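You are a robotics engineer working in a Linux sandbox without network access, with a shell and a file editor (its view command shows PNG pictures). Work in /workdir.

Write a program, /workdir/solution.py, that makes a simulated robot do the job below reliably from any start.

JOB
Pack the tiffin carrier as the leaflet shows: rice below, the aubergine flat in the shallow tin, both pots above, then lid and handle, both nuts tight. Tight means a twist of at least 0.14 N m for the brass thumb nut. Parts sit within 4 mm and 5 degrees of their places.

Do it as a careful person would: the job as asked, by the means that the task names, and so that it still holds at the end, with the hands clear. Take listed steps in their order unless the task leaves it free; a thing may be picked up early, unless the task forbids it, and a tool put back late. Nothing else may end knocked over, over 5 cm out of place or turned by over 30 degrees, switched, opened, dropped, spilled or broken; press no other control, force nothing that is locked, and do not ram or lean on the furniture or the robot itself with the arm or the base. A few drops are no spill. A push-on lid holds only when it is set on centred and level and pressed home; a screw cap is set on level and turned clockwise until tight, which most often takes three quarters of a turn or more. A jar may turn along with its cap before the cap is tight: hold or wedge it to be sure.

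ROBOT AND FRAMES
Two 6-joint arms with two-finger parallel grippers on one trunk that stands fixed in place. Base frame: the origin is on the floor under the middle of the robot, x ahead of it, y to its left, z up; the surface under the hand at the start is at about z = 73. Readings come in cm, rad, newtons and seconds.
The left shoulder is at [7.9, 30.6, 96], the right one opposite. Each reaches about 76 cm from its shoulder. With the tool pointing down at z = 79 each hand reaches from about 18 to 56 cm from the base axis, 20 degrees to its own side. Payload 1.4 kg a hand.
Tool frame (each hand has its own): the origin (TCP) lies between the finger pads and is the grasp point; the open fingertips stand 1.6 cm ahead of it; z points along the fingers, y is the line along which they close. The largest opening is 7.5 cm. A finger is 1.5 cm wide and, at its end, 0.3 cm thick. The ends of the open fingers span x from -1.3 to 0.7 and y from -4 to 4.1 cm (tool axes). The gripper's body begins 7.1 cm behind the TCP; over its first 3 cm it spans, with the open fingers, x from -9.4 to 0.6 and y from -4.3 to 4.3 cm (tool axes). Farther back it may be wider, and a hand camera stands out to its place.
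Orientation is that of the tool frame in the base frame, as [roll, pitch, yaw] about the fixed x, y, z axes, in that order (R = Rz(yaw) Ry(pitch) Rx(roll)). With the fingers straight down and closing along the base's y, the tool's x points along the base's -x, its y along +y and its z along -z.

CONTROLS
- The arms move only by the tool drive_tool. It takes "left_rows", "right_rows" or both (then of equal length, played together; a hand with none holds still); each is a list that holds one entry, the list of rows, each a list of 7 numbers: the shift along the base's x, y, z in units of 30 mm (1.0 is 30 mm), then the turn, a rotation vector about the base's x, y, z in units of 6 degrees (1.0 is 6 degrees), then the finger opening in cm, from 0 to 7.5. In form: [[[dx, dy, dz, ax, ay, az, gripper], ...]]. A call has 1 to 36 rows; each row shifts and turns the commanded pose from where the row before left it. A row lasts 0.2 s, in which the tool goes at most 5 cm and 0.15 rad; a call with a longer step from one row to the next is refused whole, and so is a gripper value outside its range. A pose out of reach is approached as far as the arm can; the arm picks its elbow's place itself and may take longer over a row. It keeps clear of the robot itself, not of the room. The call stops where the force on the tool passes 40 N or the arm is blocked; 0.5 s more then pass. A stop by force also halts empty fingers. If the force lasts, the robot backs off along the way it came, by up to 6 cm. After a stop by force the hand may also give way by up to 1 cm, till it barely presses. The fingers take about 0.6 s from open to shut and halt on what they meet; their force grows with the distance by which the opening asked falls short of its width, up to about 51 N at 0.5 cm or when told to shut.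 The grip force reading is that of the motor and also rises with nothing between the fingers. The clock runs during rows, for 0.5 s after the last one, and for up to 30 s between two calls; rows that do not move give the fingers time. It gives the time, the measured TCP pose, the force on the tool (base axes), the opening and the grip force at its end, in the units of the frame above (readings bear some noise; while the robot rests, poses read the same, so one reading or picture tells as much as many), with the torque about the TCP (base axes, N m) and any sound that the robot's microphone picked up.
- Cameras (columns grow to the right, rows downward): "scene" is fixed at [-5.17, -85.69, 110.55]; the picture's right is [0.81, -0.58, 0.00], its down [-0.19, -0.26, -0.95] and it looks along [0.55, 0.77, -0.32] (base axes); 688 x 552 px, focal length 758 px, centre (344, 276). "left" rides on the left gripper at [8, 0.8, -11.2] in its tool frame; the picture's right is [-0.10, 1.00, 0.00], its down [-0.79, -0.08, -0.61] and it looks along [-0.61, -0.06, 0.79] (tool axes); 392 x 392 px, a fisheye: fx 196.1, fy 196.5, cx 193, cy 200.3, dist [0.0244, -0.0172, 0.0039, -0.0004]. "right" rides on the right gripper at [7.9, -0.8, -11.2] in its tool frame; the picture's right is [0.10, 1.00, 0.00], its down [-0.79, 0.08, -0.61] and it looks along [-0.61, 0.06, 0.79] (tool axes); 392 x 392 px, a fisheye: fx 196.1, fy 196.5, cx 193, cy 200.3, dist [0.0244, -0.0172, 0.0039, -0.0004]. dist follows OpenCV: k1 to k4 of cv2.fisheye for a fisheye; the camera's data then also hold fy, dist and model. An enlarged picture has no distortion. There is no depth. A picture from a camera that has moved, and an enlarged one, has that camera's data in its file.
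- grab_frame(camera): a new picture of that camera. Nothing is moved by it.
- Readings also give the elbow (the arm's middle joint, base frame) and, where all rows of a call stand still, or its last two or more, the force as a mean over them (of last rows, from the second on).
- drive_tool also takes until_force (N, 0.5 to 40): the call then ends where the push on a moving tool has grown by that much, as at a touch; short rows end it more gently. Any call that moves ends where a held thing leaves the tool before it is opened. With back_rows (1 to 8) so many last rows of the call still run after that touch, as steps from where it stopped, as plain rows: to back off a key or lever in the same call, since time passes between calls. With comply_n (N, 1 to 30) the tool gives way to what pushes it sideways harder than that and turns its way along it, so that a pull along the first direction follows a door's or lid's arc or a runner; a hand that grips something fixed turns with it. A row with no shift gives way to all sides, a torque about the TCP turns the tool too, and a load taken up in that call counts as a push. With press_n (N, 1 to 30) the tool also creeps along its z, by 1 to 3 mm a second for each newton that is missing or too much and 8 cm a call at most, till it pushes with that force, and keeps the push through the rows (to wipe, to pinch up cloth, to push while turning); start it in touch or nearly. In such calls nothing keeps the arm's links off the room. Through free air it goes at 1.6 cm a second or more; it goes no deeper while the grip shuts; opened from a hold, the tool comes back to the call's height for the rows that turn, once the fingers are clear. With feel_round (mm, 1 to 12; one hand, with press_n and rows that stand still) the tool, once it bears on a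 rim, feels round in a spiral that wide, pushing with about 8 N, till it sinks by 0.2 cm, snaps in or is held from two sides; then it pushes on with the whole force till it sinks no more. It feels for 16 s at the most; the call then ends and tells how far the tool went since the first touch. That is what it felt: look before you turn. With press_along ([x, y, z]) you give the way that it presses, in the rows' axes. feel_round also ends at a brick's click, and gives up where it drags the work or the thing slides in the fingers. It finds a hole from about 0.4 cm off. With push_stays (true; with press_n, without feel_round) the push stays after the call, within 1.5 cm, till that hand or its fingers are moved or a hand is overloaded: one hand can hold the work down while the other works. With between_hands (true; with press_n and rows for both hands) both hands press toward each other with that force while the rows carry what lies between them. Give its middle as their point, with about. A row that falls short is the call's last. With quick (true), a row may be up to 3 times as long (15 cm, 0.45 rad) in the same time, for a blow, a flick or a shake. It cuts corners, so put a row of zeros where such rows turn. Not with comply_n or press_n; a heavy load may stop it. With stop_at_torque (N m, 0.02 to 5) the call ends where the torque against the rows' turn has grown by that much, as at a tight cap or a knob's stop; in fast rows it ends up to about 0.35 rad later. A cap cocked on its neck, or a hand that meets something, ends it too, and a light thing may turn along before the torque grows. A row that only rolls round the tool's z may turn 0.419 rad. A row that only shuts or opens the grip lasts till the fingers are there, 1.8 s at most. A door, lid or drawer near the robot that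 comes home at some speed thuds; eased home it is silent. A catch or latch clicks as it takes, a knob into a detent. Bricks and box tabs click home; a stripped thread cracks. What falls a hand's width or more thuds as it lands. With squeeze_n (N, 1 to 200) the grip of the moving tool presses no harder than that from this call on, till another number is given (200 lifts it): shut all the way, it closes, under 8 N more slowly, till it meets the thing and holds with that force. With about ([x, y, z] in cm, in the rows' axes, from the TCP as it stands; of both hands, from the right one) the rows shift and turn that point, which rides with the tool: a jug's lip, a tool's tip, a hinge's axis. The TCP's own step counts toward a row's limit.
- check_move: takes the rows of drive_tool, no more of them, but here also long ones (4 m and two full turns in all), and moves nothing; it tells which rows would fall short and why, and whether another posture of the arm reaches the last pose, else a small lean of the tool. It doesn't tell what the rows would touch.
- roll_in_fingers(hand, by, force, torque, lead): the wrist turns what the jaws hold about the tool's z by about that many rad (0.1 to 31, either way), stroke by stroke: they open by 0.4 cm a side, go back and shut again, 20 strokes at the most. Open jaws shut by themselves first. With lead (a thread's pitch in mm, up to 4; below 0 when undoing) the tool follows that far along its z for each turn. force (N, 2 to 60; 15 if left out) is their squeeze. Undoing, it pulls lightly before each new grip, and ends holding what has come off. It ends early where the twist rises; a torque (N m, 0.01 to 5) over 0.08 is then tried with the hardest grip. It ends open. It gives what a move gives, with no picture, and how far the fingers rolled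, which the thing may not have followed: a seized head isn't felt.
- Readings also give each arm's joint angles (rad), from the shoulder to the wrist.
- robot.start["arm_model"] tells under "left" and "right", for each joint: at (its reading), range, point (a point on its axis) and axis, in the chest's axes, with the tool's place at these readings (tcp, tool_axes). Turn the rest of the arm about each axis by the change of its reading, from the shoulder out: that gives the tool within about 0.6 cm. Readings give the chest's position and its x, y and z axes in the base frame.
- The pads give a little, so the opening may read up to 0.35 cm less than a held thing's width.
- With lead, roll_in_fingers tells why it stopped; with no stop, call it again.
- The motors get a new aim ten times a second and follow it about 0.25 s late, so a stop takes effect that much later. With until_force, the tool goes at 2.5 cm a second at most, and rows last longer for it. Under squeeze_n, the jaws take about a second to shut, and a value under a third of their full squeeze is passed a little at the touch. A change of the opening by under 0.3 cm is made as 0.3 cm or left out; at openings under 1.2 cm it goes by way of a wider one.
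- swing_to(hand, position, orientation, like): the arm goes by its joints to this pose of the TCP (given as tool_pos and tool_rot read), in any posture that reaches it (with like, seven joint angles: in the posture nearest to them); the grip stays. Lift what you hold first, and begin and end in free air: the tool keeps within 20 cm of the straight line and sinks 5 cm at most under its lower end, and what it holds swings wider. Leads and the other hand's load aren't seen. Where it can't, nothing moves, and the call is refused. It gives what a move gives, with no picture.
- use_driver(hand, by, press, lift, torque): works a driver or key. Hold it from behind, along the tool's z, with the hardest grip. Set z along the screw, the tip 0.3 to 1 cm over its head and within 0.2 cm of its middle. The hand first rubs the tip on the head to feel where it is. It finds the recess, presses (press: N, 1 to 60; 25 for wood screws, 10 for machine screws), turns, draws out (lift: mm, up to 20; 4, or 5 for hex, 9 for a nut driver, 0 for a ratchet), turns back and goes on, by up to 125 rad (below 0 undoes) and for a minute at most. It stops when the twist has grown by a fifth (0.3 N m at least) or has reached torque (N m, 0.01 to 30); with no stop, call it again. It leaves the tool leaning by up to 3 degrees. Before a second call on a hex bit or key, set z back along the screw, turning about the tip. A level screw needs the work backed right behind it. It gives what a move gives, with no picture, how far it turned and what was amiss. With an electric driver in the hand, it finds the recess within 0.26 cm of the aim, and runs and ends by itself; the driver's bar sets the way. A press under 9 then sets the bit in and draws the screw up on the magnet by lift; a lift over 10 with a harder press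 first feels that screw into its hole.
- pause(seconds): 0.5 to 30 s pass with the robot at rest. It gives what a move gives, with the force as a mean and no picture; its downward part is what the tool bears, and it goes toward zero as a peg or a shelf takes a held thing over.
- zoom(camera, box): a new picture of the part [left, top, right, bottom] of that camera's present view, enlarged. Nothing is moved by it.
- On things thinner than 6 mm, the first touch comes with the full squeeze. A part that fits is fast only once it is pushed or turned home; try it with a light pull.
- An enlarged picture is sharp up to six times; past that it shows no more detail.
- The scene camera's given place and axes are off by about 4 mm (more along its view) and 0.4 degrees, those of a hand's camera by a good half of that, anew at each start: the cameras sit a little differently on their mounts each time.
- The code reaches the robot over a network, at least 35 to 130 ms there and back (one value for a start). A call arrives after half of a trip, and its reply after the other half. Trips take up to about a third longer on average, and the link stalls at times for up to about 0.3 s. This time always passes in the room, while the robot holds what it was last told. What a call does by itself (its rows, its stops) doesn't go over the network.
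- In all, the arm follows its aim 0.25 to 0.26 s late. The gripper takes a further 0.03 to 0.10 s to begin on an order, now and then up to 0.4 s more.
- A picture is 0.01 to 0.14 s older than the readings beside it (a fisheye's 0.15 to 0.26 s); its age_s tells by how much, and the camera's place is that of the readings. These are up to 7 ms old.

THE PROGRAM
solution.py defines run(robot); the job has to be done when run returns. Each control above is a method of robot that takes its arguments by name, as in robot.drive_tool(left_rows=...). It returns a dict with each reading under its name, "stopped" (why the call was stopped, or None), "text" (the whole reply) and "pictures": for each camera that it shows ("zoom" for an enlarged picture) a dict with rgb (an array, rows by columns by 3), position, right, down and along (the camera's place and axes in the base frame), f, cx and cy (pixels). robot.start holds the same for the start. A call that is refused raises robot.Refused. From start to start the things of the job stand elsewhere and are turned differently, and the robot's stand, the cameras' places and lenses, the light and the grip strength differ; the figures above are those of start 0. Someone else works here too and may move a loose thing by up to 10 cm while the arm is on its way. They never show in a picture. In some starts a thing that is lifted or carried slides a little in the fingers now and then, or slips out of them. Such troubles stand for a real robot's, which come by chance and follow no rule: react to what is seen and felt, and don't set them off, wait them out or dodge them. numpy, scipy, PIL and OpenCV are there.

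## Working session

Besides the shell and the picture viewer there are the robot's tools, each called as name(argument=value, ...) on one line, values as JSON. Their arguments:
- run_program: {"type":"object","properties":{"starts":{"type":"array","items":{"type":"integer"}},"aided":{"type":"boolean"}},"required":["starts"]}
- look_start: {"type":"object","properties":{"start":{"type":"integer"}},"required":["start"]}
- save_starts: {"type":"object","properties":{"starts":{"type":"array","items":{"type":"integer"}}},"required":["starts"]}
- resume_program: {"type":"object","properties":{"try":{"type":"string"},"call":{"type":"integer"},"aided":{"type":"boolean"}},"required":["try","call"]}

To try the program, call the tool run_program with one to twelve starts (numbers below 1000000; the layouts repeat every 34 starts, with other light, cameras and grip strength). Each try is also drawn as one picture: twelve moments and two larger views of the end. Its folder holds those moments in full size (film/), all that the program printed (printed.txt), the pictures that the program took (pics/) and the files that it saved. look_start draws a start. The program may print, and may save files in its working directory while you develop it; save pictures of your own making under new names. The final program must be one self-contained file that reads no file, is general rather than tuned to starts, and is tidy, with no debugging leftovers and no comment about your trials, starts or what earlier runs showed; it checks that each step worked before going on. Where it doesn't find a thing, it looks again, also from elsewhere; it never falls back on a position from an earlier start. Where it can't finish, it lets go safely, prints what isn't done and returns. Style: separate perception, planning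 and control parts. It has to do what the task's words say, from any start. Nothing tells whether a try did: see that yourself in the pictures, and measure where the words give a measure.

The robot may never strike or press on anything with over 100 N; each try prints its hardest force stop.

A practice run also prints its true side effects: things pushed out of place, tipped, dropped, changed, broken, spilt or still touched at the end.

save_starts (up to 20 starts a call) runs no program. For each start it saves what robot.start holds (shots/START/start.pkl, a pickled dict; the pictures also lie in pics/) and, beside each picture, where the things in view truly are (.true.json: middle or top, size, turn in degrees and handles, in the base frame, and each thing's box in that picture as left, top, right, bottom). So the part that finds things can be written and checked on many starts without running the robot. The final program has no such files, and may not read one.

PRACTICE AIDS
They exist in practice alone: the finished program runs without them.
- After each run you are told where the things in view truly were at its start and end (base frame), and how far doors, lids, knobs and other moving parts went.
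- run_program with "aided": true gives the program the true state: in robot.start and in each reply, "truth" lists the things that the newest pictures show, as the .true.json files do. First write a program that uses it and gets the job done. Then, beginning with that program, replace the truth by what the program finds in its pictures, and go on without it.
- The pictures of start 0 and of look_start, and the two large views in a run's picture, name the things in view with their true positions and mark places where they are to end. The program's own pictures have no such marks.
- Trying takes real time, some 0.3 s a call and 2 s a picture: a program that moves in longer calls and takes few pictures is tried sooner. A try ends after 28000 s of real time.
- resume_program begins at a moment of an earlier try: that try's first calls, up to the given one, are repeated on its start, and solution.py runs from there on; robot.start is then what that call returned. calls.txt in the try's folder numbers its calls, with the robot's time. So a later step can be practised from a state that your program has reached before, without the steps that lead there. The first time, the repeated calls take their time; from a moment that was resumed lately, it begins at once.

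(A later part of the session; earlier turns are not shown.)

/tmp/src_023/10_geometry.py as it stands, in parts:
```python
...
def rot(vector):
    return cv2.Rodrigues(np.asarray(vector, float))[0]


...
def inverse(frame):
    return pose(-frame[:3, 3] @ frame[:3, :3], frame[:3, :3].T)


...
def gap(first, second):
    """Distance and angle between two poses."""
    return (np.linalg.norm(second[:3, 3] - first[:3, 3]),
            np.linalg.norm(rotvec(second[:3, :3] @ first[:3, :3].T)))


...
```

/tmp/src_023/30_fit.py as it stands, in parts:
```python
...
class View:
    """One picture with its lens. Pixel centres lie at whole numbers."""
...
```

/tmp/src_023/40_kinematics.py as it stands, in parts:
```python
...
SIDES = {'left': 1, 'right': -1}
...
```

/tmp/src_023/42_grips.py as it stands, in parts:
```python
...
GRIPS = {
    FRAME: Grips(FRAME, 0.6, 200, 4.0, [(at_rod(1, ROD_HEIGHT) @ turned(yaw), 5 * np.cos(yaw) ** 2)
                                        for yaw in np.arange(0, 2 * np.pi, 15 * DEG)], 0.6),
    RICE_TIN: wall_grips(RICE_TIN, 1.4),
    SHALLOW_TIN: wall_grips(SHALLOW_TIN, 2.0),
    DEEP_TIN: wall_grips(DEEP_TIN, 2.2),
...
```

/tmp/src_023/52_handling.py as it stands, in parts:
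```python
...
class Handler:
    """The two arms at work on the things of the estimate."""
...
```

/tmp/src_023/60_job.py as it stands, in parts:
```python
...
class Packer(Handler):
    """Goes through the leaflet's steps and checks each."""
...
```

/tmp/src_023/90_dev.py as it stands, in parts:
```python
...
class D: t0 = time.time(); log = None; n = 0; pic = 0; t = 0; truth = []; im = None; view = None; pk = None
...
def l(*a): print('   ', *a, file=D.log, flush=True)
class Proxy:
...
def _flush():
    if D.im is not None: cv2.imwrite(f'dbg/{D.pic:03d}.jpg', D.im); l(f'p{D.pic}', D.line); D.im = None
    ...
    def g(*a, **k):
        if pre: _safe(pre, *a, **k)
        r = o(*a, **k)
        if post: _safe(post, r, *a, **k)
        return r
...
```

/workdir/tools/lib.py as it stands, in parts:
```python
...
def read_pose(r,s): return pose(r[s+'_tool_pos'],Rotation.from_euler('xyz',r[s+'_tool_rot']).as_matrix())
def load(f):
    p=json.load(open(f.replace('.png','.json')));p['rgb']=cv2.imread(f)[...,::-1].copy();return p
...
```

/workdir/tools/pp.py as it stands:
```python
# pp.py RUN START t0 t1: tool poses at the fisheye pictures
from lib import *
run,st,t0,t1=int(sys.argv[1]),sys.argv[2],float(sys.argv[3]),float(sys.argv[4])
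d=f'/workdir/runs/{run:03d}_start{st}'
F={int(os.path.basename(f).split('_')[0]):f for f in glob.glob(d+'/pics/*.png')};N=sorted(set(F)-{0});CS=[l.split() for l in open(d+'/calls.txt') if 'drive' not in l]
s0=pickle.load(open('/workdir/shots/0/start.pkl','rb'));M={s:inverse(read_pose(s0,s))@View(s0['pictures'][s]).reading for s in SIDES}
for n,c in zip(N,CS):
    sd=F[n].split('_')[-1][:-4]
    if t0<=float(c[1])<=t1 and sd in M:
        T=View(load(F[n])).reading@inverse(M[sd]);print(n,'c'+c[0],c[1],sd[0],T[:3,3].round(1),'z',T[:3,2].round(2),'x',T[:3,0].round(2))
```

View /workdir/pics/m.jpg

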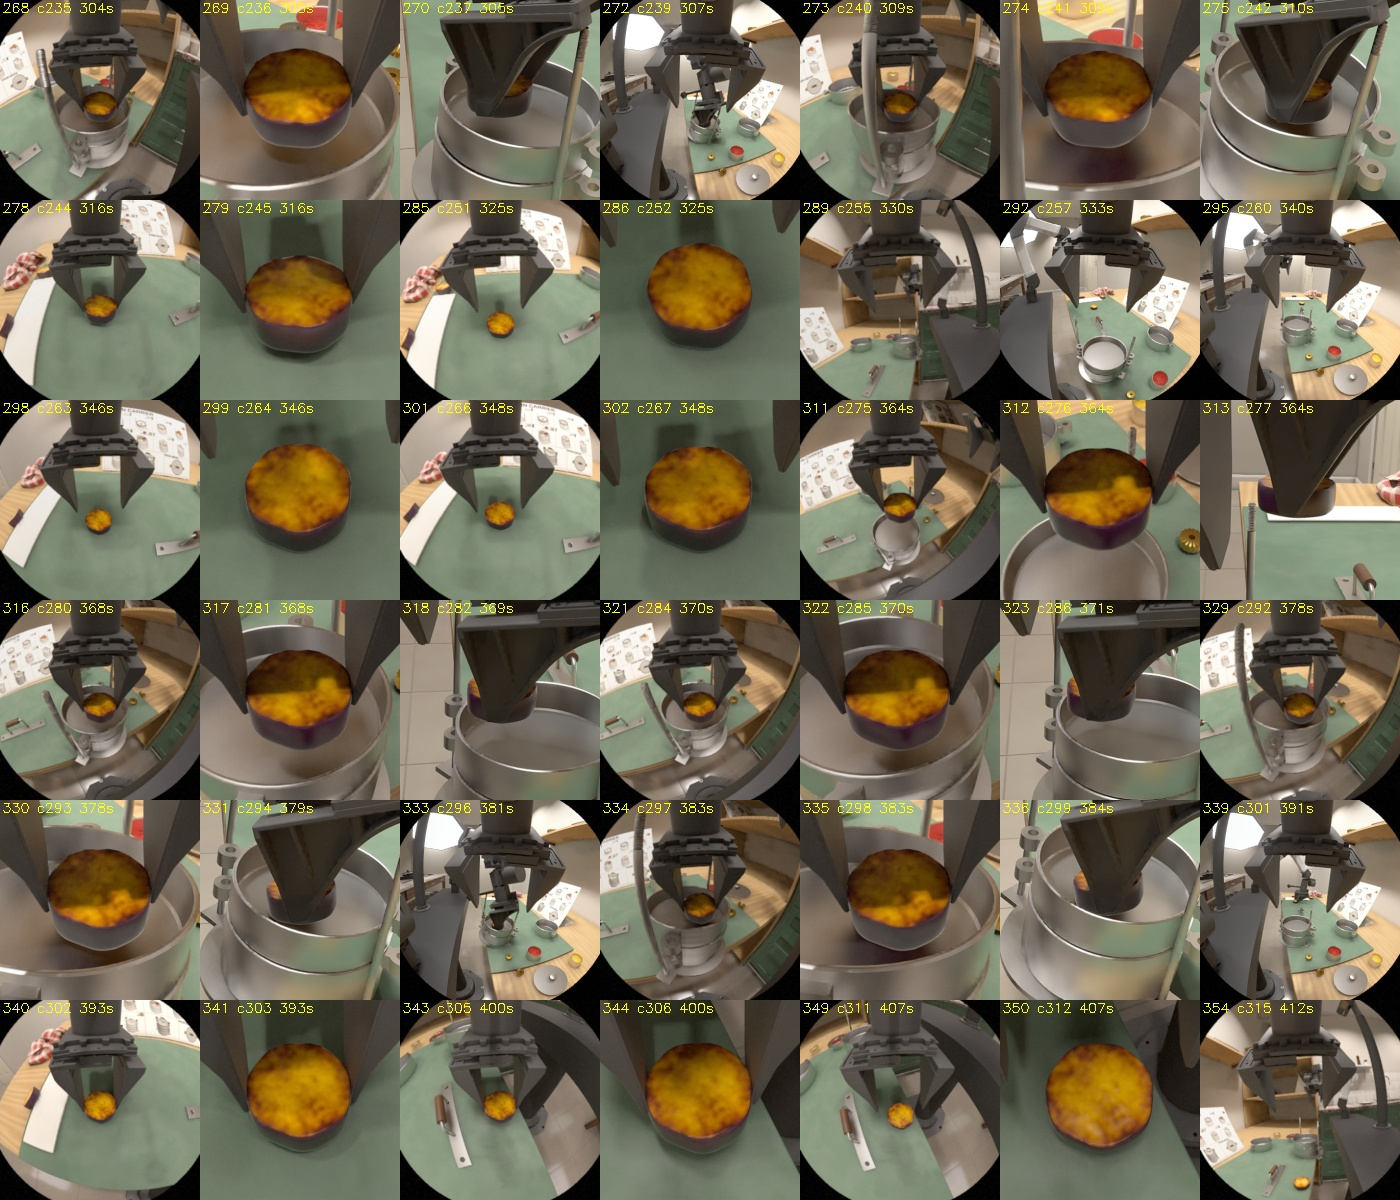

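```bash
cd /workdir && cat src/50_arm.py src/40_kinematics.py; sed -n 1,135p src/44_plan.py
```

```text
# =============================================================================
# Control: one arm
# =============================================================================

FAST, CAREFUL, SLOW = 3.2, 2.2, 0.7  # cm a row
TURN_LENGTH = 25.0  # cm of travel that take as long as a turn of one rad
WRIST_SLACK = 1.4 * DEG
STILL, TCP = np.zeros(6), np.zeros(3)


class Failure(Exception):
    """The job cannot be finished."""


class Setback(Failure):
    """A step did not work out, but may at another attempt."""


class Stopped(Setback):
    """A move was cut short."""


class Arm:
    """Drives one hand through true poses."""

    def __init__(self, robot, estimate, side):
        self.robot, self.estimate, self.side = robot, estimate, side
        self.hand = estimate.add_hand(side, Linkage(robot.start['arm_model'][side], robot.start['chest position']))
        self.opening, self.torque, self.time = OPEN, 0.0, 0.0
        self.note(robot.start)
        self.eye = Eye(robot, estimate, self.hand)

    def note(self, reply):
        self.hand.opening = reply[f'{self.side}_grip_width']
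        self.torque, self.time = reply[f'{self.side}_wrist_torque'][2], reply['t']
        turn = Rotation.from_euler('xyz', reply[f'{self.side}_tool_rot']).as_matrix()
        self.estimate.hand_moved(self.hand, pose(reply[f'{self.side}_tool_pos'], turn))

    def play(self, steps, **options):
        """Sends steps, each a shift and a rotation vector; tells why they were stopped, if they were."""
        rows = [np.r_[step[:3] / 3, step[3:] / (6 * DEG), self.opening].round(5).tolist() for step in steps]
        for first in range(0, len(rows), 36):
            try:
                reply = self.robot.drive_tool(**{f'{self.side}_rows': [rows[first:first + 36]]}, **options)
            except self.robot.Refused as refusal:
                return str(refusal)
            self.note(reply)
            if reply['stopped'] or 'out of reach' in reply['text']:
                return reply['stopped']
        return None

    def steps_along(self, path, speed):
        """Steps from the present reading through some true poses, gentle at both ends."""
        path = [self.hand.pose, *path]
        ways = np.cumsum([0] + [1e-6 + max(np.multiply(gap(*pair), (1, TURN_LENGTH))) for pair in zip(path, path[1:])])
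        count = int(ways[-1] / speed) + (2 if ways[-1] > speed else 1)
        paces = np.minimum(np.arange(count) + 1, count - np.arange(count)).clip(max=2)
        places = np.interp(np.cumsum(paces) / paces.sum() * ways[-1], ways, np.arange(len(path)) - 1e-9)
        readings = [self.hand.reading] + [
            self.hand.reading_for(between(*path[int(place):int(place) + 2], place % 1)) for place in places]
        return [np.r_[(new - old)[:3, 3], rotvec(new[:3, :3] @ old[:3, :3].T)]
                for old, new in zip(readings, readings[1:])]

    def follow(self, path, speed, rest=2):
        if stopped := self.play(self.steps_along(path, speed) + [STILL] * rest):
            raise Stopped(stopped)
        distance, angle = gap(self.hand.pose, path[-1])
        if distance > 3 or angle > 0.25:
            raise Stopped('the arm fell short')

    def nudge(self, centre, shift, yaw):
        """Shifts a point of the tool by the three large joints, since those of the wrist stick."""
        reading = self.hand.reading
        _, axes, points = self.hand.linkage.solve(reading)
        angles = np.zeros(6)
        angles[:3] = np.linalg.solve(np.cross(axes, carry(reading, centre) - points)[:3].T, shift)
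        angles[5] = (angles[0] - yaw) * (abs(yaw) > 0.25 * DEG)
        step = np.r_[angles @ np.cross(axes, reading[:3, 3] - points), angles @ axes]
        if stopped := self.play([step, STILL, STILL]):
            raise Stopped(stopped)

    def miss(self, target, centre):
        """The shift of a point of the tool and the turn that are still to be made."""
        return (carry(target, centre) - carry(self.hand.pose, centre),
                rotvec(target[:3, :3] @ self.hand.pose[:3, :3].T))

    def approach(self, target, speed, centre=TCP):
        """Goes straight to a pose, but leaves out a turn that is too small for the wrist."""
        shift, turn = self.miss(target, centre)
        self.follow([target if np.linalg.norm(turn) > WRIST_SLACK else pose(shift) @ self.hand.pose], speed)

    def settle(self, target, tolerance, centre=TCP, reach=1.0, tries=6):
        """Brings the soft arm to a pose, as judged within some reach of a point of the tool.

        Tells how far off it stays.
        """
        for left in range(tries, -1, -1):
            shift, turn = self.miss(target, centre)
            off = np.linalg.norm(np.r_[shift * (1, 1, 0.5), reach * turn[2]])
            crooked = np.linalg.norm(turn) > WRIST_SLACK and left > tries - 3
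            if not left or off < tolerance and not crooked:
                return off
            if crooked or off > 0.5 or shift[2] < -0.4:
                self.approach(target, SLOW if off < 1 else CAREFUL, centre)
            else:
                self.nudge(centre, shift, turn[2] * (reach * abs(turn[2]) > tolerance / 2))

    def lift(self, height):
        """Rises by some height, even if it has been bearing down."""
        target = raised(self.hand.pose, height)
        self.follow([target], SLOW)
        self.settle(target, 0.7, tries=2)

    def turning(self, axis, angle, speed):
        """Steps that turn the hand clockwise about the z axis of a frame."""
        path = [axis @ turned(-part) @ inverse(axis) @ self.hand.pose for part in np.linspace(0, angle, 24)]
        return np.array(self.steps_along(path, speed * TURN_LENGTH))

    def swivel(self, steps, **options):
        return self.play([*steps, STILL, STILL], quick=bool(abs(steps[:, 3:]).max() > 0.14), **options)

    def press(self, **options):
        """Presses what is held lightly down."""
        down = -self.hand.reading[:3, :3] @ self.hand.pose[2, :3]
        self.play([STILL] * 12, press_n=4.5, press_along=down.tolist(), **options)

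    def grip(self, opening, squeeze=200):
        if opening != self.opening:
            self.opening = opening
            self.play([STILL] * 2, squeeze_n=squeeze)


# =============================================================================
# Planning: reach
# =============================================================================

DOWN = np.diag([-1.0, 1.0, -1.0])
SIDES = {'left': 1, 'right': -1}
JOINTS = [0, 1, 3, 4, 5, 6]


def hand_pose(position, yaw=0.0, lean=0.0):
    """Fingers down; yaw turns the hand, lean tips the fingers away from the camera."""
    return pose(position, rot(EZ * yaw) @ DOWN @ rot(-EY * lean))


class Linkage:
    """The joints of one arm, solved in closed form from the tool's pose."""

    def __init__(self, model, chest):
        points = np.array(model['point'])[JOINTS] + chest
        axes = np.array(model['axis'])[JOINTS]
        tool = pose(np.add(model['tcp'], chest), np.array(model['tool_axes']).T)
        wrist = points[5] + axes[5] * ((points[4] - points[5]) @ axes[5])
        self.base = np.r_[points[0, :2], points[1, 2]]
        self.links = np.linalg.norm(np.diff([self.base, *points[1:4], wrist], axis=0), axis=1)
        self.wrist = carry(inverse(tool), wrist)
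        angles, own_axes, _ = self.solve(tool)
        sign = np.sign((own_axes * axes).sum(1))[:, None]
        travel = np.array(model['range'])[JOINTS] - np.array(model['at'])[JOINTS, None]
        self.limits = np.sort(angles[:, None] + sign * travel)
        self.limits[2, 0] = max(self.limits[2, 0], 0.35)  # keeps the elbow bent

    def solve(self, tool):
        """Angle, axis and a point of each joint, for one pose or many."""
        offset, upper, fore, last = self.links
        x, z = tool[..., :3, 0], tool[..., :3, 2]
        wrist = tool[..., :3, 3] + tool[..., :3, :3] @ self.wrist
        out = unit((wrist - self.base) * [1, 1, 0])
        pitch = np.cross(EZ, out)
        link = unit(z - pitch * (z * pitch).sum(-1, keepdims=True))
        swivel = np.cross(pitch, link)
        shoulder, knuckle = self.base + offset * out, wrist - last * link
        ahead, up = ((knuckle - shoulder) * out).sum(-1), (knuckle - shoulder)[..., 2]
        cosine = (ahead ** 2 + up ** 2 - upper ** 2 - fore ** 2) / (2 * upper * fore)
        bend = np.arccos(np.clip(cosine, -1, 1))
        lift = np.arctan2(ahead, up) - np.arctan2(fore * np.sin(bend), upper + fore * np.cos(bend))
        slope = np.arctan2((link * out).sum(-1), link[..., 2]) % (2 * np.pi)
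        elbow = shoulder + upper * (out * np.sin(lift)[..., None] + EZ * np.cos(lift)[..., None])
        angles = [np.arctan2(out[..., 1], out[..., 0]), lift, bend, slope - lift - bend,
                  np.arctan2((np.cross(link, z) * swivel).sum(-1), (link * z).sum(-1)),
                  np.arctan2((np.cross(swivel, x) * z).sum(-1), (swivel * x).sum(-1))]
        return (np.stack(angles, -1),
                np.stack([EZ + 0 * z, pitch, pitch, pitch, swivel, z], -2),
                np.stack([self.base + 0 * z, shoulder, elbow, knuckle, wrist, wrist], -2))


# =============================================================================
# Planning: who takes a thing how, where it goes, and by which way
# =============================================================================

APPROACH = 4.5  # height from which a hand comes down on a loose thing
OVER_RODS = ROD_HEIGHT + 1.2
DETOUR = 4.0  # cost of setting a thing down on the way
STROKE = 7  # steps of 15 degrees through which a hand turns a nut
ON_BOARD = ((*-BOARD_HALF, BOARD_HEIGHT), BOARD_HALF)  # corners in the board's frame
BESIDE_BOARD = ((-18, -54, 0), (18, -39.5))

Move = namedtuple('Move', 'cost hand grip goal')
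NO_MOVE = Move(np.inf, None, None, None)


def cheapest(moves):
    return min(moves, key=lambda move: move.cost, default=NO_MOVE)


def with_stroke(costs):
    """For each upright grip on a nut, the worst cost on a clockwise stroke from there."""
    worst = np.max([np.roll(costs, step, -2) for step in range(STROKE + 1)], axis=0)
    worst[..., 1:] = np.inf
    return worst


def shunning(hand, body, tools):
    """A cost for each of some grips that is like one that has failed."""
    return sum(3.0 * (abs(tools - failed)[..., :3, :3].max((-2, -1)) < 0.35) * (apart(tools, failed) < 3)
               for by, failed in body.failed_grips if by is hand)


def heading(hand, tool):
    """A hand's yaw, counted without the jump at half a turn."""
    out = hand.linkage.solve(tool)[0][0]
    return out + wrap(np.arctan2(-tool[0, 1], tool[1, 1]) - out)


def leg(hand, start, end):
    """Poses along a straight line."""
    swing = heading(hand, end) - heading(hand, start)
    unswung = pose(end[:3, 3], rot(-EZ * swing) @ end[:3, :3])
    distance, angle = gap(start, unswung)
    path = []
    for share in np.linspace(0, 1, 2 + int(max(distance / 1.5, (abs(swing) + angle) / 0.12))):
        step = between(start, unswung, share)
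        path.append(pose(step[:3, 3], rot(EZ * swing * share) @ step[:3, :3]))


def drawn_in(hand, tool):
    """A pose, brought toward the shoulder if that puts it in easy reach."""
    inward = unit((hand.linkage.base - tool[:3, 3]) * (1, 1, 0))
    options = np.array([pose(inward * way) @ tool for way in (0, 2, 4, -3, 7, -6, 10, 14, 18)])
    return options[np.minimum(hand.room(options), 0.1).argmax()]


def elbow_room(shape, spots, others):
    """Seen from above, how far a shape at each of some spots is from some other placed shapes."""
    def cells(points):
        return np.round((points[..., :2] + (0, 90)) / CELL).astype(np.int32).clip(0, 599)

    free = np.ones((600, 600), np.uint8)
    for other, place in others:
        cv2.fillConvexPoly(free, cv2.convexHull(cells(carry(place, other.skin()))), 0)
    room = CELL * cv2.distanceTransform(free, cv2.DIST_L2, 5).clip(max=99)
    points = np.vstack([np.unique((shape.skin() * (2, 2, 0)).round(), axis=0) / 2, shape.face, shape.middle])
    under = cells(np.swapaxes(spots @ np.c_[points, np.ones(len(points))].T, 1, 2))
    return room[under[..., 1], under[..., 0]].min(1)


class Planner:
    """Weighs reach and clearance on what the estimate holds; it moves nothing."""

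    def __init__(self, estimate, carrier):
        self.estimate, self.carrier = estimate, carrier
        self.rests = {hand: hand_pose((27, 30 * SIDES[hand.side], 100)) for hand in estimate.hands}

    def obstacles(self, hand=None, without=()):
        """What a hand has to keep clear of while the other one rests."""
        found = [(body.shape, body.pose) for body in self.estimate.things
                 if body not in without and body.parent not in self.rests]
        found += [(shape, rest) for other, rest in self.rests.items() if hand not in (other, None)
                  for shape in (hand_shape(OPEN), FINGER_ROOM)]
        if self.estimate.board.known:
            found.append((FURNITURE, self.estimate.board.pose))
        return found + [(STAND, np.eye(4))] + [(SHOULDER, pose(each.linkage.base)) for each in self.rests]

    def pick_costs(self, hand, body, place=None, without=()):
        """The cost of each grip on a thing where it is, or would be."""
        place, grips = body.pose if place is None else place, GRIPS[body.kind]
        tools = place @ grips.poses
        cameras = (backed(tools[..., None, :, :], (2.2, APPROACH)) @ hand.mount)[..., :3, 3]
        blind = sum(STAND.hides(place[:3, 3] - EX * reach, cameras.reshape(-1, 3), 0.5)
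                    for reach in np.linspace(0, min(body.shape.radius, 3), 3)).reshape(cameras.shape[:3]).mean(-1)
        obstacles = self.obstacles(hand, [body, *without]) + [(body.shape, place)]
        return (descent_costs(hand, tools, APPROACH, grips.narrow, obstacles) + grips.costs + blind
                + 4 * tools[..., 2, 1] ** 2 + shunning(hand, body, tools))

    def packing(self, hand, body, goal, place=None):
        """A hand's best way to take a thing straight to its place in the carrier."""
        grips = GRIPS[body.kind]
        costs = descent_costs(hand, self.carrier.pose @ goal @ grips.poses, OVER_RODS - goal[2, 3],
                              grips.narrow, self.obstacles(hand, [body]))
        if body.shape is NUT:  # it is best pressed on along the fingers, and with the handle not in the camera's way
            tip = raised(goal, NUT_SLIP - BAR_Z)
            hidden = BAR.hides(tip[:3, 3], (tip @ grips.poses @ hand.mount)[..., :3, 3].reshape(-1, 3), 0.6)
            costs += DETOUR * hidden.reshape(costs.shape) + 4 * (grips.costs - 0.6).clip(0)
        return self.paired(hand, grips, self.pick_costs(hand, body, place), costs, goal)

    def reseating(self, hand, body, goal):
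        """A hand's best way to put right, without turning it, a thing that sits badly in the carrier."""
        grips, yaw = GRIPS[body.kind], yaw_of(levelled(inverse(self.carrier.pose @ goal) @ body.pose))
        goal = goal @ turned(np.pi * round(yaw / np.pi) if body.shape.symmetry else yaw)
        costs = grips.costs + shunning(hand, body, body.pose @ grips.poses) + sum(
            descent_costs(hand, place @ grips.poses, OVER_RODS - goal[2, 3], grips.narrow, self.obstacles(hand, [body]))
            for place in (body.pose, self.carrier.pose @ goal))
        return Move(costs.min(), hand, grips.poses.reshape(-1, 4, 4)[costs.argmin()], goal)

    def stroke(self, hand, nut):
        """A hand's best stroke on a nut; the move's grip is where it begins, its goal the angle."""
        grips, obstacles = GRIPS[NUT], self.obstacles(hand, [nut])
        pinches = grips.poses[:, 0] @ pose(0.2 * EX)  # keeps the fingers' backs off the handle
        tools = raised(nut.pose, ROD_HEIGHT - NUT_HOME - nut.local[2, 3]) @ pinches
        shut, opened = (descent_costs(hand, tools, 2.5, opening, obstacles) for opening in (grips.width, grips.wide))
        worst = np.maximum.accumulate([np.roll(shut, step) for step in range(14)])[1:]
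        ends = np.maximum(opened, [np.roll(opened, step) for step in range(1, 14)])
        angles = np.arange(1, 14) * 15 * DEG
        total = worst + ends + 12 / angles[:, None]
        length, first = np.unravel_index(total.argmin(), total.shape)
        return Move(total.min(), hand, pinches[first], angles[length])

    def admits(self, hand, tool):
        """Whether there is room for a hand at a pose."""
        return np.isfinite(clearance_costs(hand, tool, 0, hand.opening, self.obstacles(hand)))
```

```bash
cd /workdir && sed -n 135,212p src/44_plan.py; sed -n 280,350p src/44_plan.py; cat src/42_grips.py
```

```text
        return np.isfinite(clearance_costs(hand, tool, 0, hand.opening, self.obstacles(hand)))

    def opening(self, hand, body, tool):
        """The opening that leaves the fingers as clear of a thing as of what stands round it."""
        grips, obstacles = GRIPS[body.kind], self.obstacles(hand, [body])

        def gaps(opening):
            centres, radii = arm_balls(hand, backed(tool, (0, 1.5, 3)), opening)
            return np.min([clearance(centres[..., None, :], radii[:, None], *other) for other in obstacles], axis=0)

        shut = gaps(grips.width) - 0.1
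        return next((opening for opening in np.arange(grips.wide, grips.narrow, -0.1)
                     if (gaps(opening) > shut.clip(max=0.4 * (opening - grips.width))).all()), grips.narrow)

    def roomiest(self, shape, goal):
        """The place near the leaflet's where a thing keeps best clear of a tin's wall and of what it holds."""
        if shape not in (ROUND, DAL_POT, CHUTNEY_POT):
            return goal
        shifts = strip(*[np.linspace(-0.6, 0.6, 31)] * 2, 0)
        room = self.carrier.shape.distance(carry(goal, ring(shape.radius, 1.0, 48)) + shifts[:, None]).min(1)
        enough = TIN_BORE - shape.radius - apart(goal, np.eye(4))
        return pose(shifts[(room.clip(max=enough) - 0.05 * np.linalg.norm(shifts, axis=1)).argmax()]) @ goal

    @staticmethod
    def paired(hand, grips, taking, leaving, goal):
        """The grip that suits both ends; the thing may arrive turned by its symmetry."""
        total = taking.min(0) + leaving.min(0)
        kind = total.argmin()
        first, last = (grips.poses[costs[:, kind].argmin(), kind] for costs in (taking, leaving))
        return Move(total[kind], hand, first, goal @ last @ inverse(first))

    def spots(self, shape, step, areas):
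        """Poses in which a shape stands wholly on one of some level areas."""
        found = []
        for (low, high), turn in itertools.product(areas, range(6 if shape.symmetry else 1)):
            half = carry(turned(turn * np.pi / 6), shape.face).max(0) + 1.0
            xs, ys = (np.arange(low[k] + half[k], high[k] - half[k], step) for k in (0, 1))
            found += [upright(x, y, low[2], turn * np.pi / 6) for x in xs for y in ys]
        return self.estimate.board.pose @ np.array(found)

    def setting_down(self, hand, body, spots, taking):
        grips, obstacles = GRIPS[body.kind], self.obstacles(hand, [body])
        return [self.paired(hand, grips, taking,
                            descent_costs(hand, spot @ grips.poses, APPROACH, grips.narrow, obstacles), spot)
                for spot in spots]

    def parking_spots(self, body, kept_free=None):
        """Some free spots on the board, in easy reach first."""
        spots = self.spots(body.shape, 1.5, [ON_BOARD, BESIDE_BOARD])
        low = [(other.shape, other.pose) for other in self.estimate.things if other not in (body, self.estimate.board)]
        tall = [(FRAME, self.carrier.pose if kept_free is None else kept_free)] if body is not self.carrier else []
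        room = np.minimum(elbow_room(body.shape, spots, low), elbow_room(body.shape, spots, tall) - 1.5)
        far = np.sort([apart(spots, pose(hand.linkage.base)) for hand in self.estimate.hands], axis=0)
        costs = (tightness(room, 0.8, 4.0) + (far[0] - 38).clip(0) / 3 + (far[1] - 40).clip(0, 15) / 4
                 + (24 + body.shape.radius - spots[:, 0, 3]).clip(0) / 3)
        chosen = []
        for _ in range(14 if body.shape.symmetry else 7):
            if np.isfinite(costs.min()):
                chosen.append(spots[costs.argmin()])
                costs[(apart(spots, chosen[-1]) < 7) & (abs(spots[:, :3, 0] @ chosen[-1][:3, 0]) > 0.8)] = np.inf
        return chosen

    def parking(self, body, goal, kept_free=None):
        """The best way to set a thing down where it can be packed from; the cost is that of both moves."""
        spots, moves = self.parking_spots(body, kept_free), []
        for hand in self.estimate.hands:
            taking = self.pick_costs(hand, body)
            if np.isfinite(taking.min()):
                moves += self.setting_down(hand, body, spots, taking)
        best = NO_MOVE
        for move in sorted(moves, key=lambda move: move.cost):
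            if move.cost + 1.5 < best.cost:
                onward = min(self.packing(hand, body, goal, move.goal).cost if kept_free is None
                             else self.pick_costs(hand, body, move.goal).min() for hand in self.estimate.hands)
                best = cheapest([best, move._replace(cost=move.cost + onward)])
        return best

    def righting(self, body):
        def gaps(path):
            centres, radii = arm_balls(hand, path, hand.opening)
            centres = np.hstack([centres, skin @ np.swapaxes(path[:, :3, :3], 1, 2) + path[:, None, :3, 3]])
            return np.array([clearance(centres, np.pad(radii, (0, len(skin))), *other) for other in obstacles])

        at_ends = gaps(np.array([start, end])).T[..., None].clip(max=0.5) - 0.2
        least_room = min(0.03, hand.room(start) - 0.02, hand.room(end) - 0.02)

        def risk(path):
            # Near its ends, a way need not be much clearer than they are.
            wanted = np.minimum(*(clear + 0.3 * apart(path, place) + 2 * abs(path - place)[:, :3, :3].max((1, 2))
                                  for clear, place in zip(at_ends, (start, end)))).clip(max=1.6)
            return 60 * (wanted - gaps(path)).max().clip(0) + 2000 * (least_room - hand.room(path)).max().clip(0)

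        def length(path):
            return np.linalg.norm(np.diff(path[:, :3, 3], axis=0), axis=1).sum()

        def climbs(place):
            legs = [leg(hand, place, drawn_in(hand, backed(place, rise)) if rise else place)
                    for rise in (0, 2.5, 5, 8, 12, 16, 21) if place[2, 3] + rise < 104 or not rise]
            return [(length(path) + risk(path), path) for path in legs]

        options = []
        for (up_cost, up), (down_cost, down) in itertools.product(climbs(start), climbs(end)):
            across = leg(hand, up[-1], down[-1])
            side = unit(np.cross(EZ, (down[-1] - up[-1])[:3, 3]))
            inward = unit((hand.linkage.base - across[len(across) // 2, :3, 3]) * (1, 1, 0))
            for bend in (0 * side, 7 * side, -7 * side, 6 * inward, 13 * inward, -6 * inward):
                bent = across.copy()
                bent[:, :3, 3] += np.outer(np.sin(np.linspace(0, np.pi, len(bent))), bend)
                options.append((up_cost + down_cost + length(bent), up, bent, down[::-1]))
        best_cost, best = np.inf, None
        for cost, up, across, down in sorted(options, key=lambda option: option[0]):
            if cost < best_cost and (total := cost + risk(across)) < best_cost:
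                best_cost, best = total, np.vstack([up, across, down])
        return best if risk(best) < 100 else None

    def lookouts(self, hand, target):
        """Poses high over the table from which a hand's camera sees a point, the best first."""
        tools = np.array([hand_pose((x, y * SIDES[hand.side], 99.5), yaw * DEG, lean * DEG)
                          for x in range(22, 53, 6) for y in range(4, 50, 6)
                          for yaw in range(-90, 91, 30) for lean in (-15, 0, 15, 32)])
        cameras = tools @ hand.mount
        seen = (np.linalg.inv(tools) @ np.r_[target, 1])[:, :3]
        sight = seen - hand.mount[:3, 3]
        costs = (tightness(hand.room(tools), 0.12, 0.1) + ((np.linalg.norm(sight, axis=1) - 34) / 8) ** 2
                 + 8 * (1 - unit(sight) @ unit(EZ - 0.25 * EX))
                 + 5 * hand_shape(OPEN).hides(hand.mount[:3, 3], seen, 1.5)
                 + 5 * STAND.hides(target, cameras[:, :3, 3], 1.5))
        order = np.argsort(costs)[:150]
        tools, costs = tools[order], costs[order]
        costs += 10 * clearance_costs(hand, tools, 0, OPEN, self.obstacles(hand))
        found = []
        for _ in range(3):
            if np.isfinite(costs.min()):
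                found.append(tools[costs.argmin()])
                costs[apart(tools @ hand.mount, found[-1] @ hand.mount) < 14] = np.inf
        return found

    def watch(self, site):
        """Lets each resting hand look at the tops of the rods from the side."""
        for hand in self.rests:
            spots = np.array([(x, y * SIDES[hand.side], 99.5) for x in range(26, 56, 3) for y in range(16, 46, 3)])
            tools = np.array([hand_pose(spot, np.arctan2(*(site[:3, 3] - spot)[1::-1]), lean * DEG)
                              for spot in spots for lean in (35, 45, 55)])
            sight = unit((np.linalg.inv(tools) @ site @ (0, 0, ROD_HEIGHT + 2, 1))[:, :3] - hand.mount[:3, 3])
            costs = (tightness(hand.room(tools), 0.12, 0.1) + ((apart(tools, site) - 30) / 3) ** 2
                     + 10 * (-0.4 - sight[:, 0]).clip(0))
            self.rests[hand] = tools[costs.argmin()]


# =============================================================================
# Planning: grips, and the room that a hand needs
# =============================================================================

OPEN = 7.5
ROOMY = 2.0  # more clearance than this is of no further use
BRUSH = 20.0  # cost of a move that leaves no clearance
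LEANS = (0, 11, -11, 22, -22, 33, -30, 44)
SLOPE_LEANS = (*LEANS, 56, 68, -43, -56)  # for things that may hang over an edge


class Grips:
    """The ways to hold a shape, as tool poses in its frame.

    `poses[turn, kind]` runs over the turns that leave the shape looking the
    same. Each of `spots` is (pose, cost) of the top of what the fingers pinch;
    they go `depth` below it. They open to between `narrow` and `wide`.
    """

    def __init__(self, shape, width, squeeze, depth, spots, offset=0.2, slack=1.4, leans=LEANS):
        self.width, self.squeeze, self.depth = width, squeeze, depth
        self.narrow, self.wide = width + slack, min(width + 2.0, OPEN)
        tip, *corners, _ = FINGER[0]
        kinds, costs = [], []
        for (spot, cost), lean in itertools.product(spots, np.radians(leans)):
            tool = hand_pose((0, 0, 0), 0, lean) @ pose((offset, 0, depth / 2 - tip))
            lowest = carry(tool, [(x, 0, tip) for x in corners])[:, 2].min()
            kinds.append(spot @ raised(tool, -depth - min(lowest, -0.2)))
            costs.append(cost + 3 * lean ** 2)
        turns = np.linspace(0, 2 * np.pi, shape.symmetry or 24, endpoint=False)
        self.poses = np.array([turned(yaw) for yaw in turns])[:, None] @ np.array(kinds)
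        self.costs = np.array(costs)


def on_top(height):
    return [(pose(EZ * height), 0.0)]


def wall_grips(tin, depth):
    wall = pose((0, (TIN_RADIUS + TIN_BORE) / 2, tin.height))
    return Grips(tin, 0.25, 200, depth,
                 [(turned(aside) @ wall @ turned(flip), 1.5 * abs(aside))
                  for aside in np.radians([0, 12, -12, 26, -26, 45, -45, 62, -62]) for flip in (0, np.pi)], 0.4)


GRIPS = {
    FRAME: Grips(FRAME, 0.6, 200, 4.0, [(at_rod(1, ROD_HEIGHT) @ turned(yaw), 5 * np.cos(yaw) ** 2)
                                        for yaw in np.arange(0, 2 * np.pi, 15 * DEG)], 0.6),
    RICE_TIN: wall_grips(RICE_TIN, 1.4),
    SHALLOW_TIN: wall_grips(SHALLOW_TIN, 2.0),
    DEEP_TIN: wall_grips(DEEP_TIN, 2.2),
    ROUND: Grips(ROUND, 4.75, 3.5, 1.35, on_top(1.7), slack=0.7, leans=(*SLOPE_LEANS, 90)),
    **{pot: Grips(pot, 5.6, 15, 1.9, on_top(3.37), slack=0.7, leans=SLOPE_LEANS) for pot in (DAL_POT, CHUTNEY_POT)},
    LID: Grips(LID, 2.6, 25, 1.3, on_top(2.43)),
    BAR: Grips(BAR, 1.5, 30, 2.0, [(pose(EZ * BAR_GRIP, rot(EX * roll)) @ pose(EZ * (1.5 if abs(roll) > 1 else 0.8)),
                                    4 * abs(roll)) for roll in np.radians([0, 15, -15, 30, -30, 86, -86, 97, -97])]),
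    NUT: Grips(NUT, 2.5, 32, 1.15, on_top(1.6), 0.1, leans=(*SLOPE_LEANS, 90, -90, 150, -136, 180)),
}


@cache
def hand_balls(opening):
    """Centres in the tool's frame and radii of balls that fill the gripper.

    They grow with the distance from the fingertips, as the doubt about them does.
    """
    sections = np.array(FINGER[::-1]).T
    balls = []
    for z in (1.42, 1.0, 0.55, 0.1, -0.4, -0.9, -1.5, -2.2, -3.0, -3.9, -4.8, -5.8):
        back, front, thick = (np.interp(z, sections[0], values) for values in sections[1:])
        balls += [(x, end * (opening + thick) / 2, z, thick / 2) for end in ENDS
                  for x in np.linspace(back + thick / 2, front - thick / 2, 3 if z > -1 else 5)]
    balls += [(x, y, -7.7, 1.1) for x in np.linspace(-8.3, -0.5, 5) for y in np.linspace(-3.4, 3.4, 4)]
    balls += [(-4.4, 0, z, 3.2) for z in (-11, -14, -17, -20)]
    balls += [(x, 0, -12.8, 0.7) for x in (0.5, 2.5, 4.5, 6.5)] + [(8.8, 0, -12.5, 2.3)]
    balls = np.array(balls)
    return balls[:, :3], balls[:, 3] + 0.03 * np.linalg.norm(balls[:, [0, 2]] - (0, 1.5), axis=1)


def arm_balls(hand, tools, opening):
    """Centres and radii of balls that fill a hand, its wrist and the forearm's lower half at some tool poses."""
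    centres, radii = hand_balls(round(opening, 1))
    _, axes, points = hand.linkage.solve(tools)
    elbow, wrist = points[..., 2, :], points[..., 3, :]
    links = [points[..., 4, :] - 4.5 * axes[..., 4, :], *(wrist + share * (elbow - wrist) for share in (0, 0.2, 0.4))]
    centres = centres @ np.swapaxes(tools[..., :3, :3], -1, -2) + tools[..., None, :3, 3]
    return np.concatenate([centres, np.stack(links, -2)], -2), np.r_[radii, 4.2, 4.5, 4.0, 4.0]


def clearance(centres, radii, shape, place):
    """How far each set of balls stays from a shape at some place."""
    points = carry(inverse(place), centres)
    radii = np.broadcast_to(radii, points.shape[:-1])
    gaps = np.full(radii.shape, ROOMY)
    near = ((np.hypot(points[..., 0], points[..., 1]) < shape.radius + radii + ROOMY)
            & (points[..., 2] < shape.height + radii + ROOMY))
    if near.any():
        gaps[near] = np.minimum(shape.distance(points[near]) - radii[near], ROOMY)
    return gaps.min(-1)


def tightness(room, least, scale):
    """A cost that grows as some room runs out."""
    return np.where(room > least, scale / np.maximum(room, least), np.inf)


def reach_costs(hand, tools):
    return tightness(hand.room(tools), 0.05, 0.15)


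def backed(tools, rise):
    """Tool poses, lifted by one height or many along the way by which a hand comes down.

    That way leans off the robot's stand, and ends square to the line along which the fingers close.
    """
    rise = np.asarray(rise, float)[..., None]
    off_stand, closing = 0.6 * ramp(tools[..., :1, 3], STAND_X + 6, STAND_X + 3) * EX, tools[..., :3, 1]
    level = closing * (1, 1, 0) / (1 - closing[..., 2:] ** 2).clip(0.1)
    aside = -level * ((EZ + off_stand) * closing).sum(-1, keepdims=True)
    shift = EZ * rise + off_stand * rise.clip(max=8) + aside * rise.clip(max=3)
    return tools + (shift @ np.eye(3, 4))[..., None] * (0, 0, 0, 1)


def clearance_costs(hand, tools, rise, opening, obstacles):
    """Brushing against something is dear, but not ruled out."""
    balls = arm_balls(hand, backed(tools[..., None, :, :], np.linspace(0, rise, 1 + int(rise / 4))), opening)
    room = np.array([clearance(*balls, *obstacle).min(-1) for obstacle in obstacles])
    brushing = np.where(room > -0.35, BRUSH + 40 * (0.06 - room).clip(0), np.inf)
    return (np.minimum(tightness(room, 0.06, 0.35), brushing) - 0.35 / ROOMY).sum(0)


def descent_costs(hand, tools, rise, opening, obstacles):
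    """The cost of coming down by `rise` to each of some tool poses."""
    costs = np.maximum(reach_costs(hand, tools), reach_costs(hand, backed(tools, rise)))
    within = np.isfinite(costs)
    costs[within] += clearance_costs(hand, tools[within], rise, opening, obstacles)
    return costs
```

```bash
cd /workdir && python3 - <<'EOF'
import cv2,glob,numpy as np
ims=[]
for n in (262,263,264,268,273,272,321,329,333,389,391):
    f=glob.glob(f'runs/023_start2021/pics/{n}_*.png')
    if not f: continue
    im=(255*(cv2.imread(f[0])/255)**.6).astype('u1')[::-1,::-1]
    if n in(272,333): im=cv2.resize(im[130:310,100:280],(392,392),interpolation=cv2.INTER_CUBIC)
    im=im.copy();cv2.putText(im,str(n),(2,12),0,.45,(0,255,255));ims.append(im)
ims=ims[-8:]
cv2.imwrite('pics/m2.jpg',np.vstack([np.hstack(ims[:4]),np.hstack(ims[4:])]))
EOF
cd tools; python3 pp.py 23 2021 255 304;  python3 pp.py 23 2021 461 500; awk '$2>280 && $2<301 || $2>469 && $2<500 {printf "%s:%s:%s ", $1,$2,substr($4,1,1)}' ../runs/023_start2021/calls.txt; cd ..; W=280 C=5 python3 tools/pm.py 23 2021 462 500
```

```text
228 c198 261.7 l [47.1 48.8 81.4] z [ 0.16  0.08 -0.98] x [-0.84 -0.52 -0.18]
232 c201 263.7 l [46.9 48.6 78.8] z [ 0.15  0.08 -0.99] x [-0.84 -0.52 -0.17]
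242 c210 281.1 l [30.8 -2.1 94.9] z [ 0.12 -0.14 -0.98] x [-0.73  0.66 -0.18]
248 c216 286.6 l [30.5 -2.1 85.4] z [ 0.11 -0.09 -0.99] x [-0.73  0.67 -0.14]
257 c225 294.7 l [30.6 -2.2 84.8] z [ 0.11 -0.1  -0.99] x [-0.74  0.66 -0.15]
389 c348 461.4 l [27.2 -5.3 85.3] z [ 0.09 -0.04 -1.  ] x [-0.95  0.29 -0.1 ]
399 c358 471.1 l [28.8 -6.8 83.4] z [ 0.18 -0.09 -0.98] x [-0.94  0.28 -0.2 ]
403 c362 473.6 r [ 26.3 -27.9  99.6] z [ 0.15  0.56 -0.82] x [-0.16 -0.8  -0.57]
404 c363 476.3 l [29.9 -7.8 82.4] z [ 0.2  -0.12 -0.97] x [-0.94  0.27 -0.22]
408 c367 481.8 r [ 26.3 -27.9  99.6] z [ 0.15  0.56 -0.82] x [-0.16 -0.8  -0.57]
414 c372 491.9 l [21.7 16.3 99.5] z [ 0.21 -0.1  -0.97] x [-0.86  0.45 -0.23]
417 c375 498.4 l [25.4 22.5 99.2] z [ 0.13 -0.8  -0.59] x [-0.16  0.57 -0.8 ]
209:281.0:d 210:281.1:g 211:281.4:z 212:281.6:z 213:283.4:d 214:285.4:d 215:286.6:d 216:286.6:g 217:287.0:z 218:287.2:z 219:288.5:d 220:289.7:d 221:290.9:d 222:292.2:d 223:293.4:d 224:294.6:d 225:294.7:g 226:295.0:z 227:295.4:z 228:296.7:d 229:297.9:d 230:299.1:d 231:300.3:d 356:469.4:d 357:471.1:d 358:471.1:g 359:471.5:z 360:471.7:z 361:473.5:d 362:473.6:g 363:476.3:g 364:476.6:z 365:476.9:z 366:481.7:d 367:481.8:g 368:485.8:d 369:488.1:d 370:490.6:d 371:491.8:d 372:491.9:g 373:494.5:z 374:498.3:d 375:498.4:g 11
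```

View /workdir/pics/m2.jpg

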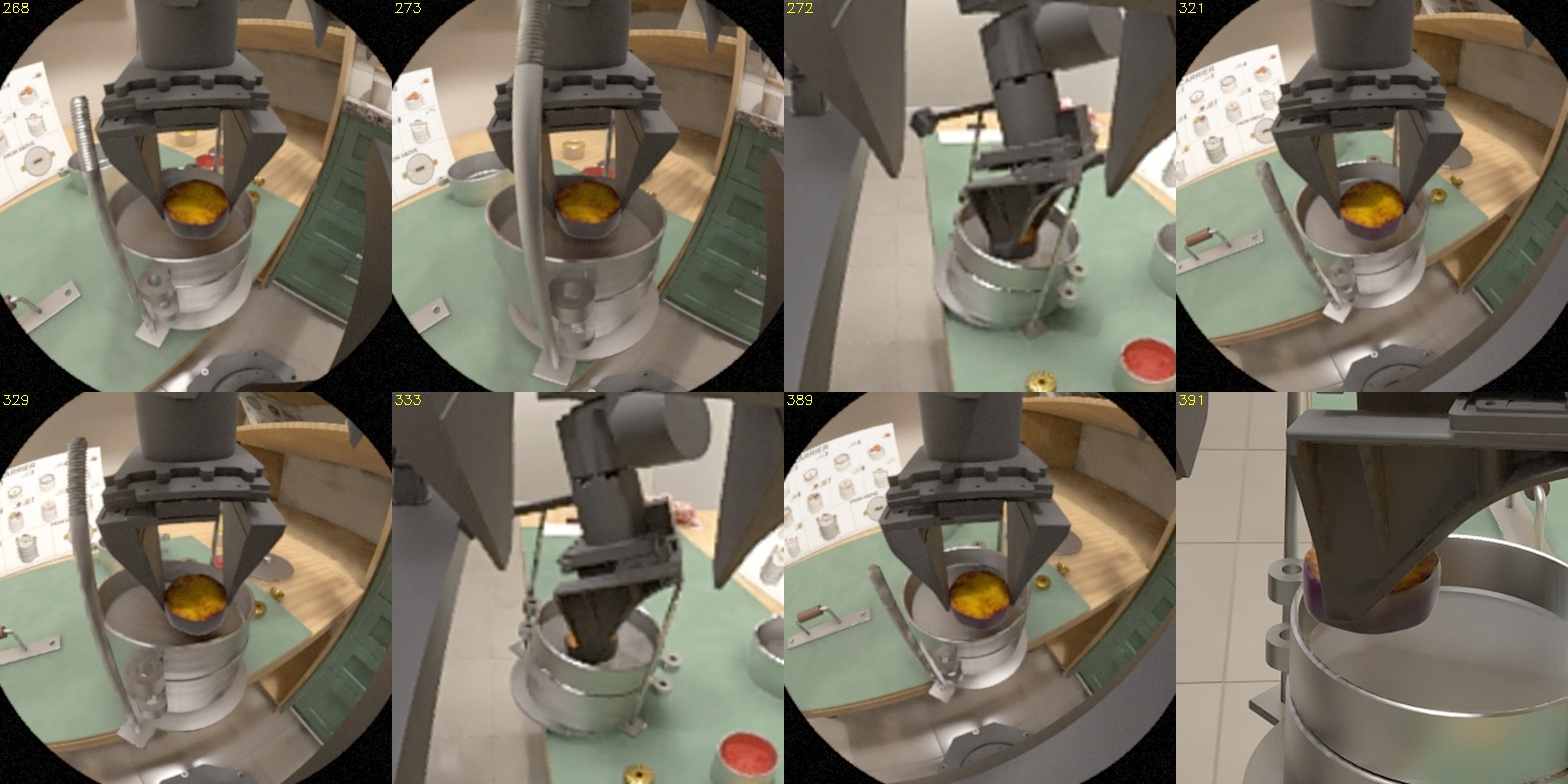

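View /workdir/pics/m.jpg

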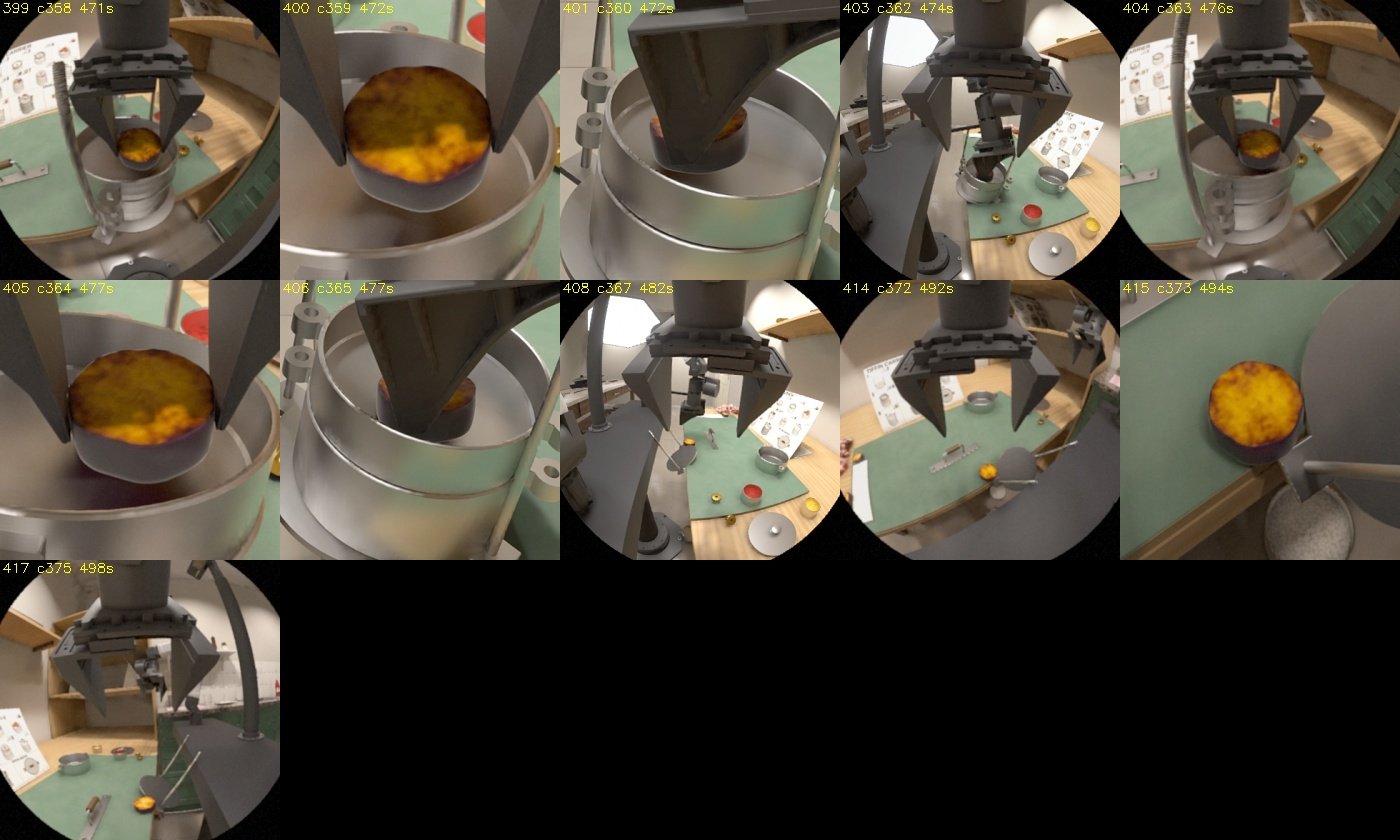

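save_starts(starts=[2012,2021,2033,2036])

```text
shots/2012: start.pkl, pics/000_scene.true.json, pics/000_right.true.json, pics/000_left.true.json
shots/2021: start.pkl, pics/000_scene.true.json, pics/000_right.true.json, pics/000_left.true.json
shots/2033: start.pkl, pics/000_scene.true.json, pics/000_right.true.json, pics/000_left.true.json
shots/2036: start.pkl, pics/000_scene.true.json, pics/000_right.true.json, pics/000_left.true.json
```

```bash
cd /workdir/tools && cat > full.py <<'EOF'
# full.py RUN START: replays a final (log-less) run on its pictures with an ideal arm
from lib import *
import io
run_,st=int(sys.argv[1]),int(sys.argv[2]);os.makedirs(f'/tmp/f{st}/dbg',exist_ok=True);os.chdir(f'/tmp/f{st}')
RUN=m.run
exec(open('/workdir/src/90_dev.py').read());WATCHDOG=900
class End(BaseException):pass
class Feed:
    class Refused(Exception):pass
    def __init__(s):
        s.start=pickle.load(open(f'/workdir/shots/{st}/start.pkl','rb'));s.n=0;s.r=dict(s.start);s.r.pop('pictures')
        s.f={int(os.path.basename(f).split('_')[0]):f for f in glob.glob(f'/workdir/runs/{run_:03d}_start{st}/pics/*.png')}
        s.M={k:inverse(read_pose(s.start,k))@View(s.start['pictures'][k]).reading for k in SIDES}
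    def grab_frame(s,camera,box=None):
        _flush();want='zoom' if box else camera;ks=[k for k in sorted(s.f) if k>s.n][:4];ks2=[k for k in ks if want in s.f[k]]
        if not ks2:l('DIVERGED',s.n,want);raise End
        if ks2[0]!=ks[0]:l('SKIPPED',s.n,want)
        D.pic=D.n=s.n=ks2[0];p=load(s.f[s.n]);T=View(p).reading@inverse(s.M[camera]);g=gap(T,read_pose(s.r,camera))
        if g[0]>3 or g[1]>.15:l('JUMP',g)
        s.r[camera+'_tool_pos']=T[:3,3];s.r[camera+'_tool_rot']=Rotation.from_matrix(T[:3,:3]).as_euler('xyz')
        return {'pictures':{want:p}}
    zoom=grab_frame
    def drive_tool(s,**k):
        for side in SIDES:
            if side+'_rows' in k:
                T=read_pose(s.r,side)
                for r in k[side+'_rows'][0]:T[:3,3]+=np.array(r[:3])*3;T[:3,:3]=rot(np.radians(r[3:6])*6)@T[:3,:3]
                s.r[side+'_tool_pos']=T[:3,3];s.r[side+'_tool_rot']=Rotation.from_matrix(T[:3,:3]).as_euler('xyz');s.r[side+'_grip_width']=max(r[6],s.w);s.r['stopped']=None
        return dict(s.r,text='')
    w=0
D.log=open('log.txt','w');D.im=None;D.robot=r=Feed();D.last=r.start
op=Handler.pick
def pick(s,b,mv,*a):r.w=GRIPS[b.kind].width-.05;return op(s,b,mv,*a)
Handler.pick=pick
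oi=Packer.__init__
def init(s,rb):
    global pk;pk=s;oi(s,rb)
Packer.__init__=init
try:RUN(r)
except End:pass
_flush();D.log.flush()
EOF
(timeout 170 python3 full.py 23 2033 > /tmp/o2033.txt 2>&1 &); timeout 100 python3 full.py 23 2021 2>&1 | tail -5; tail -3 /tmp/o2033.txt; grep -v "^    [ps]" /tmp/f2021/log.txt | cut -c1-170 | tail -32
```

```text
Traceback (most recent call last):
  File "/workdir/tools/full.py", line 5, in <module>
    RUN=m.run
        ^
NameError: name 'm' is not defined
    RUN=m.run
        ^
NameError: name 'm' is not defined
grep: /tmp/f2021/log.txt: No such file or directory
```

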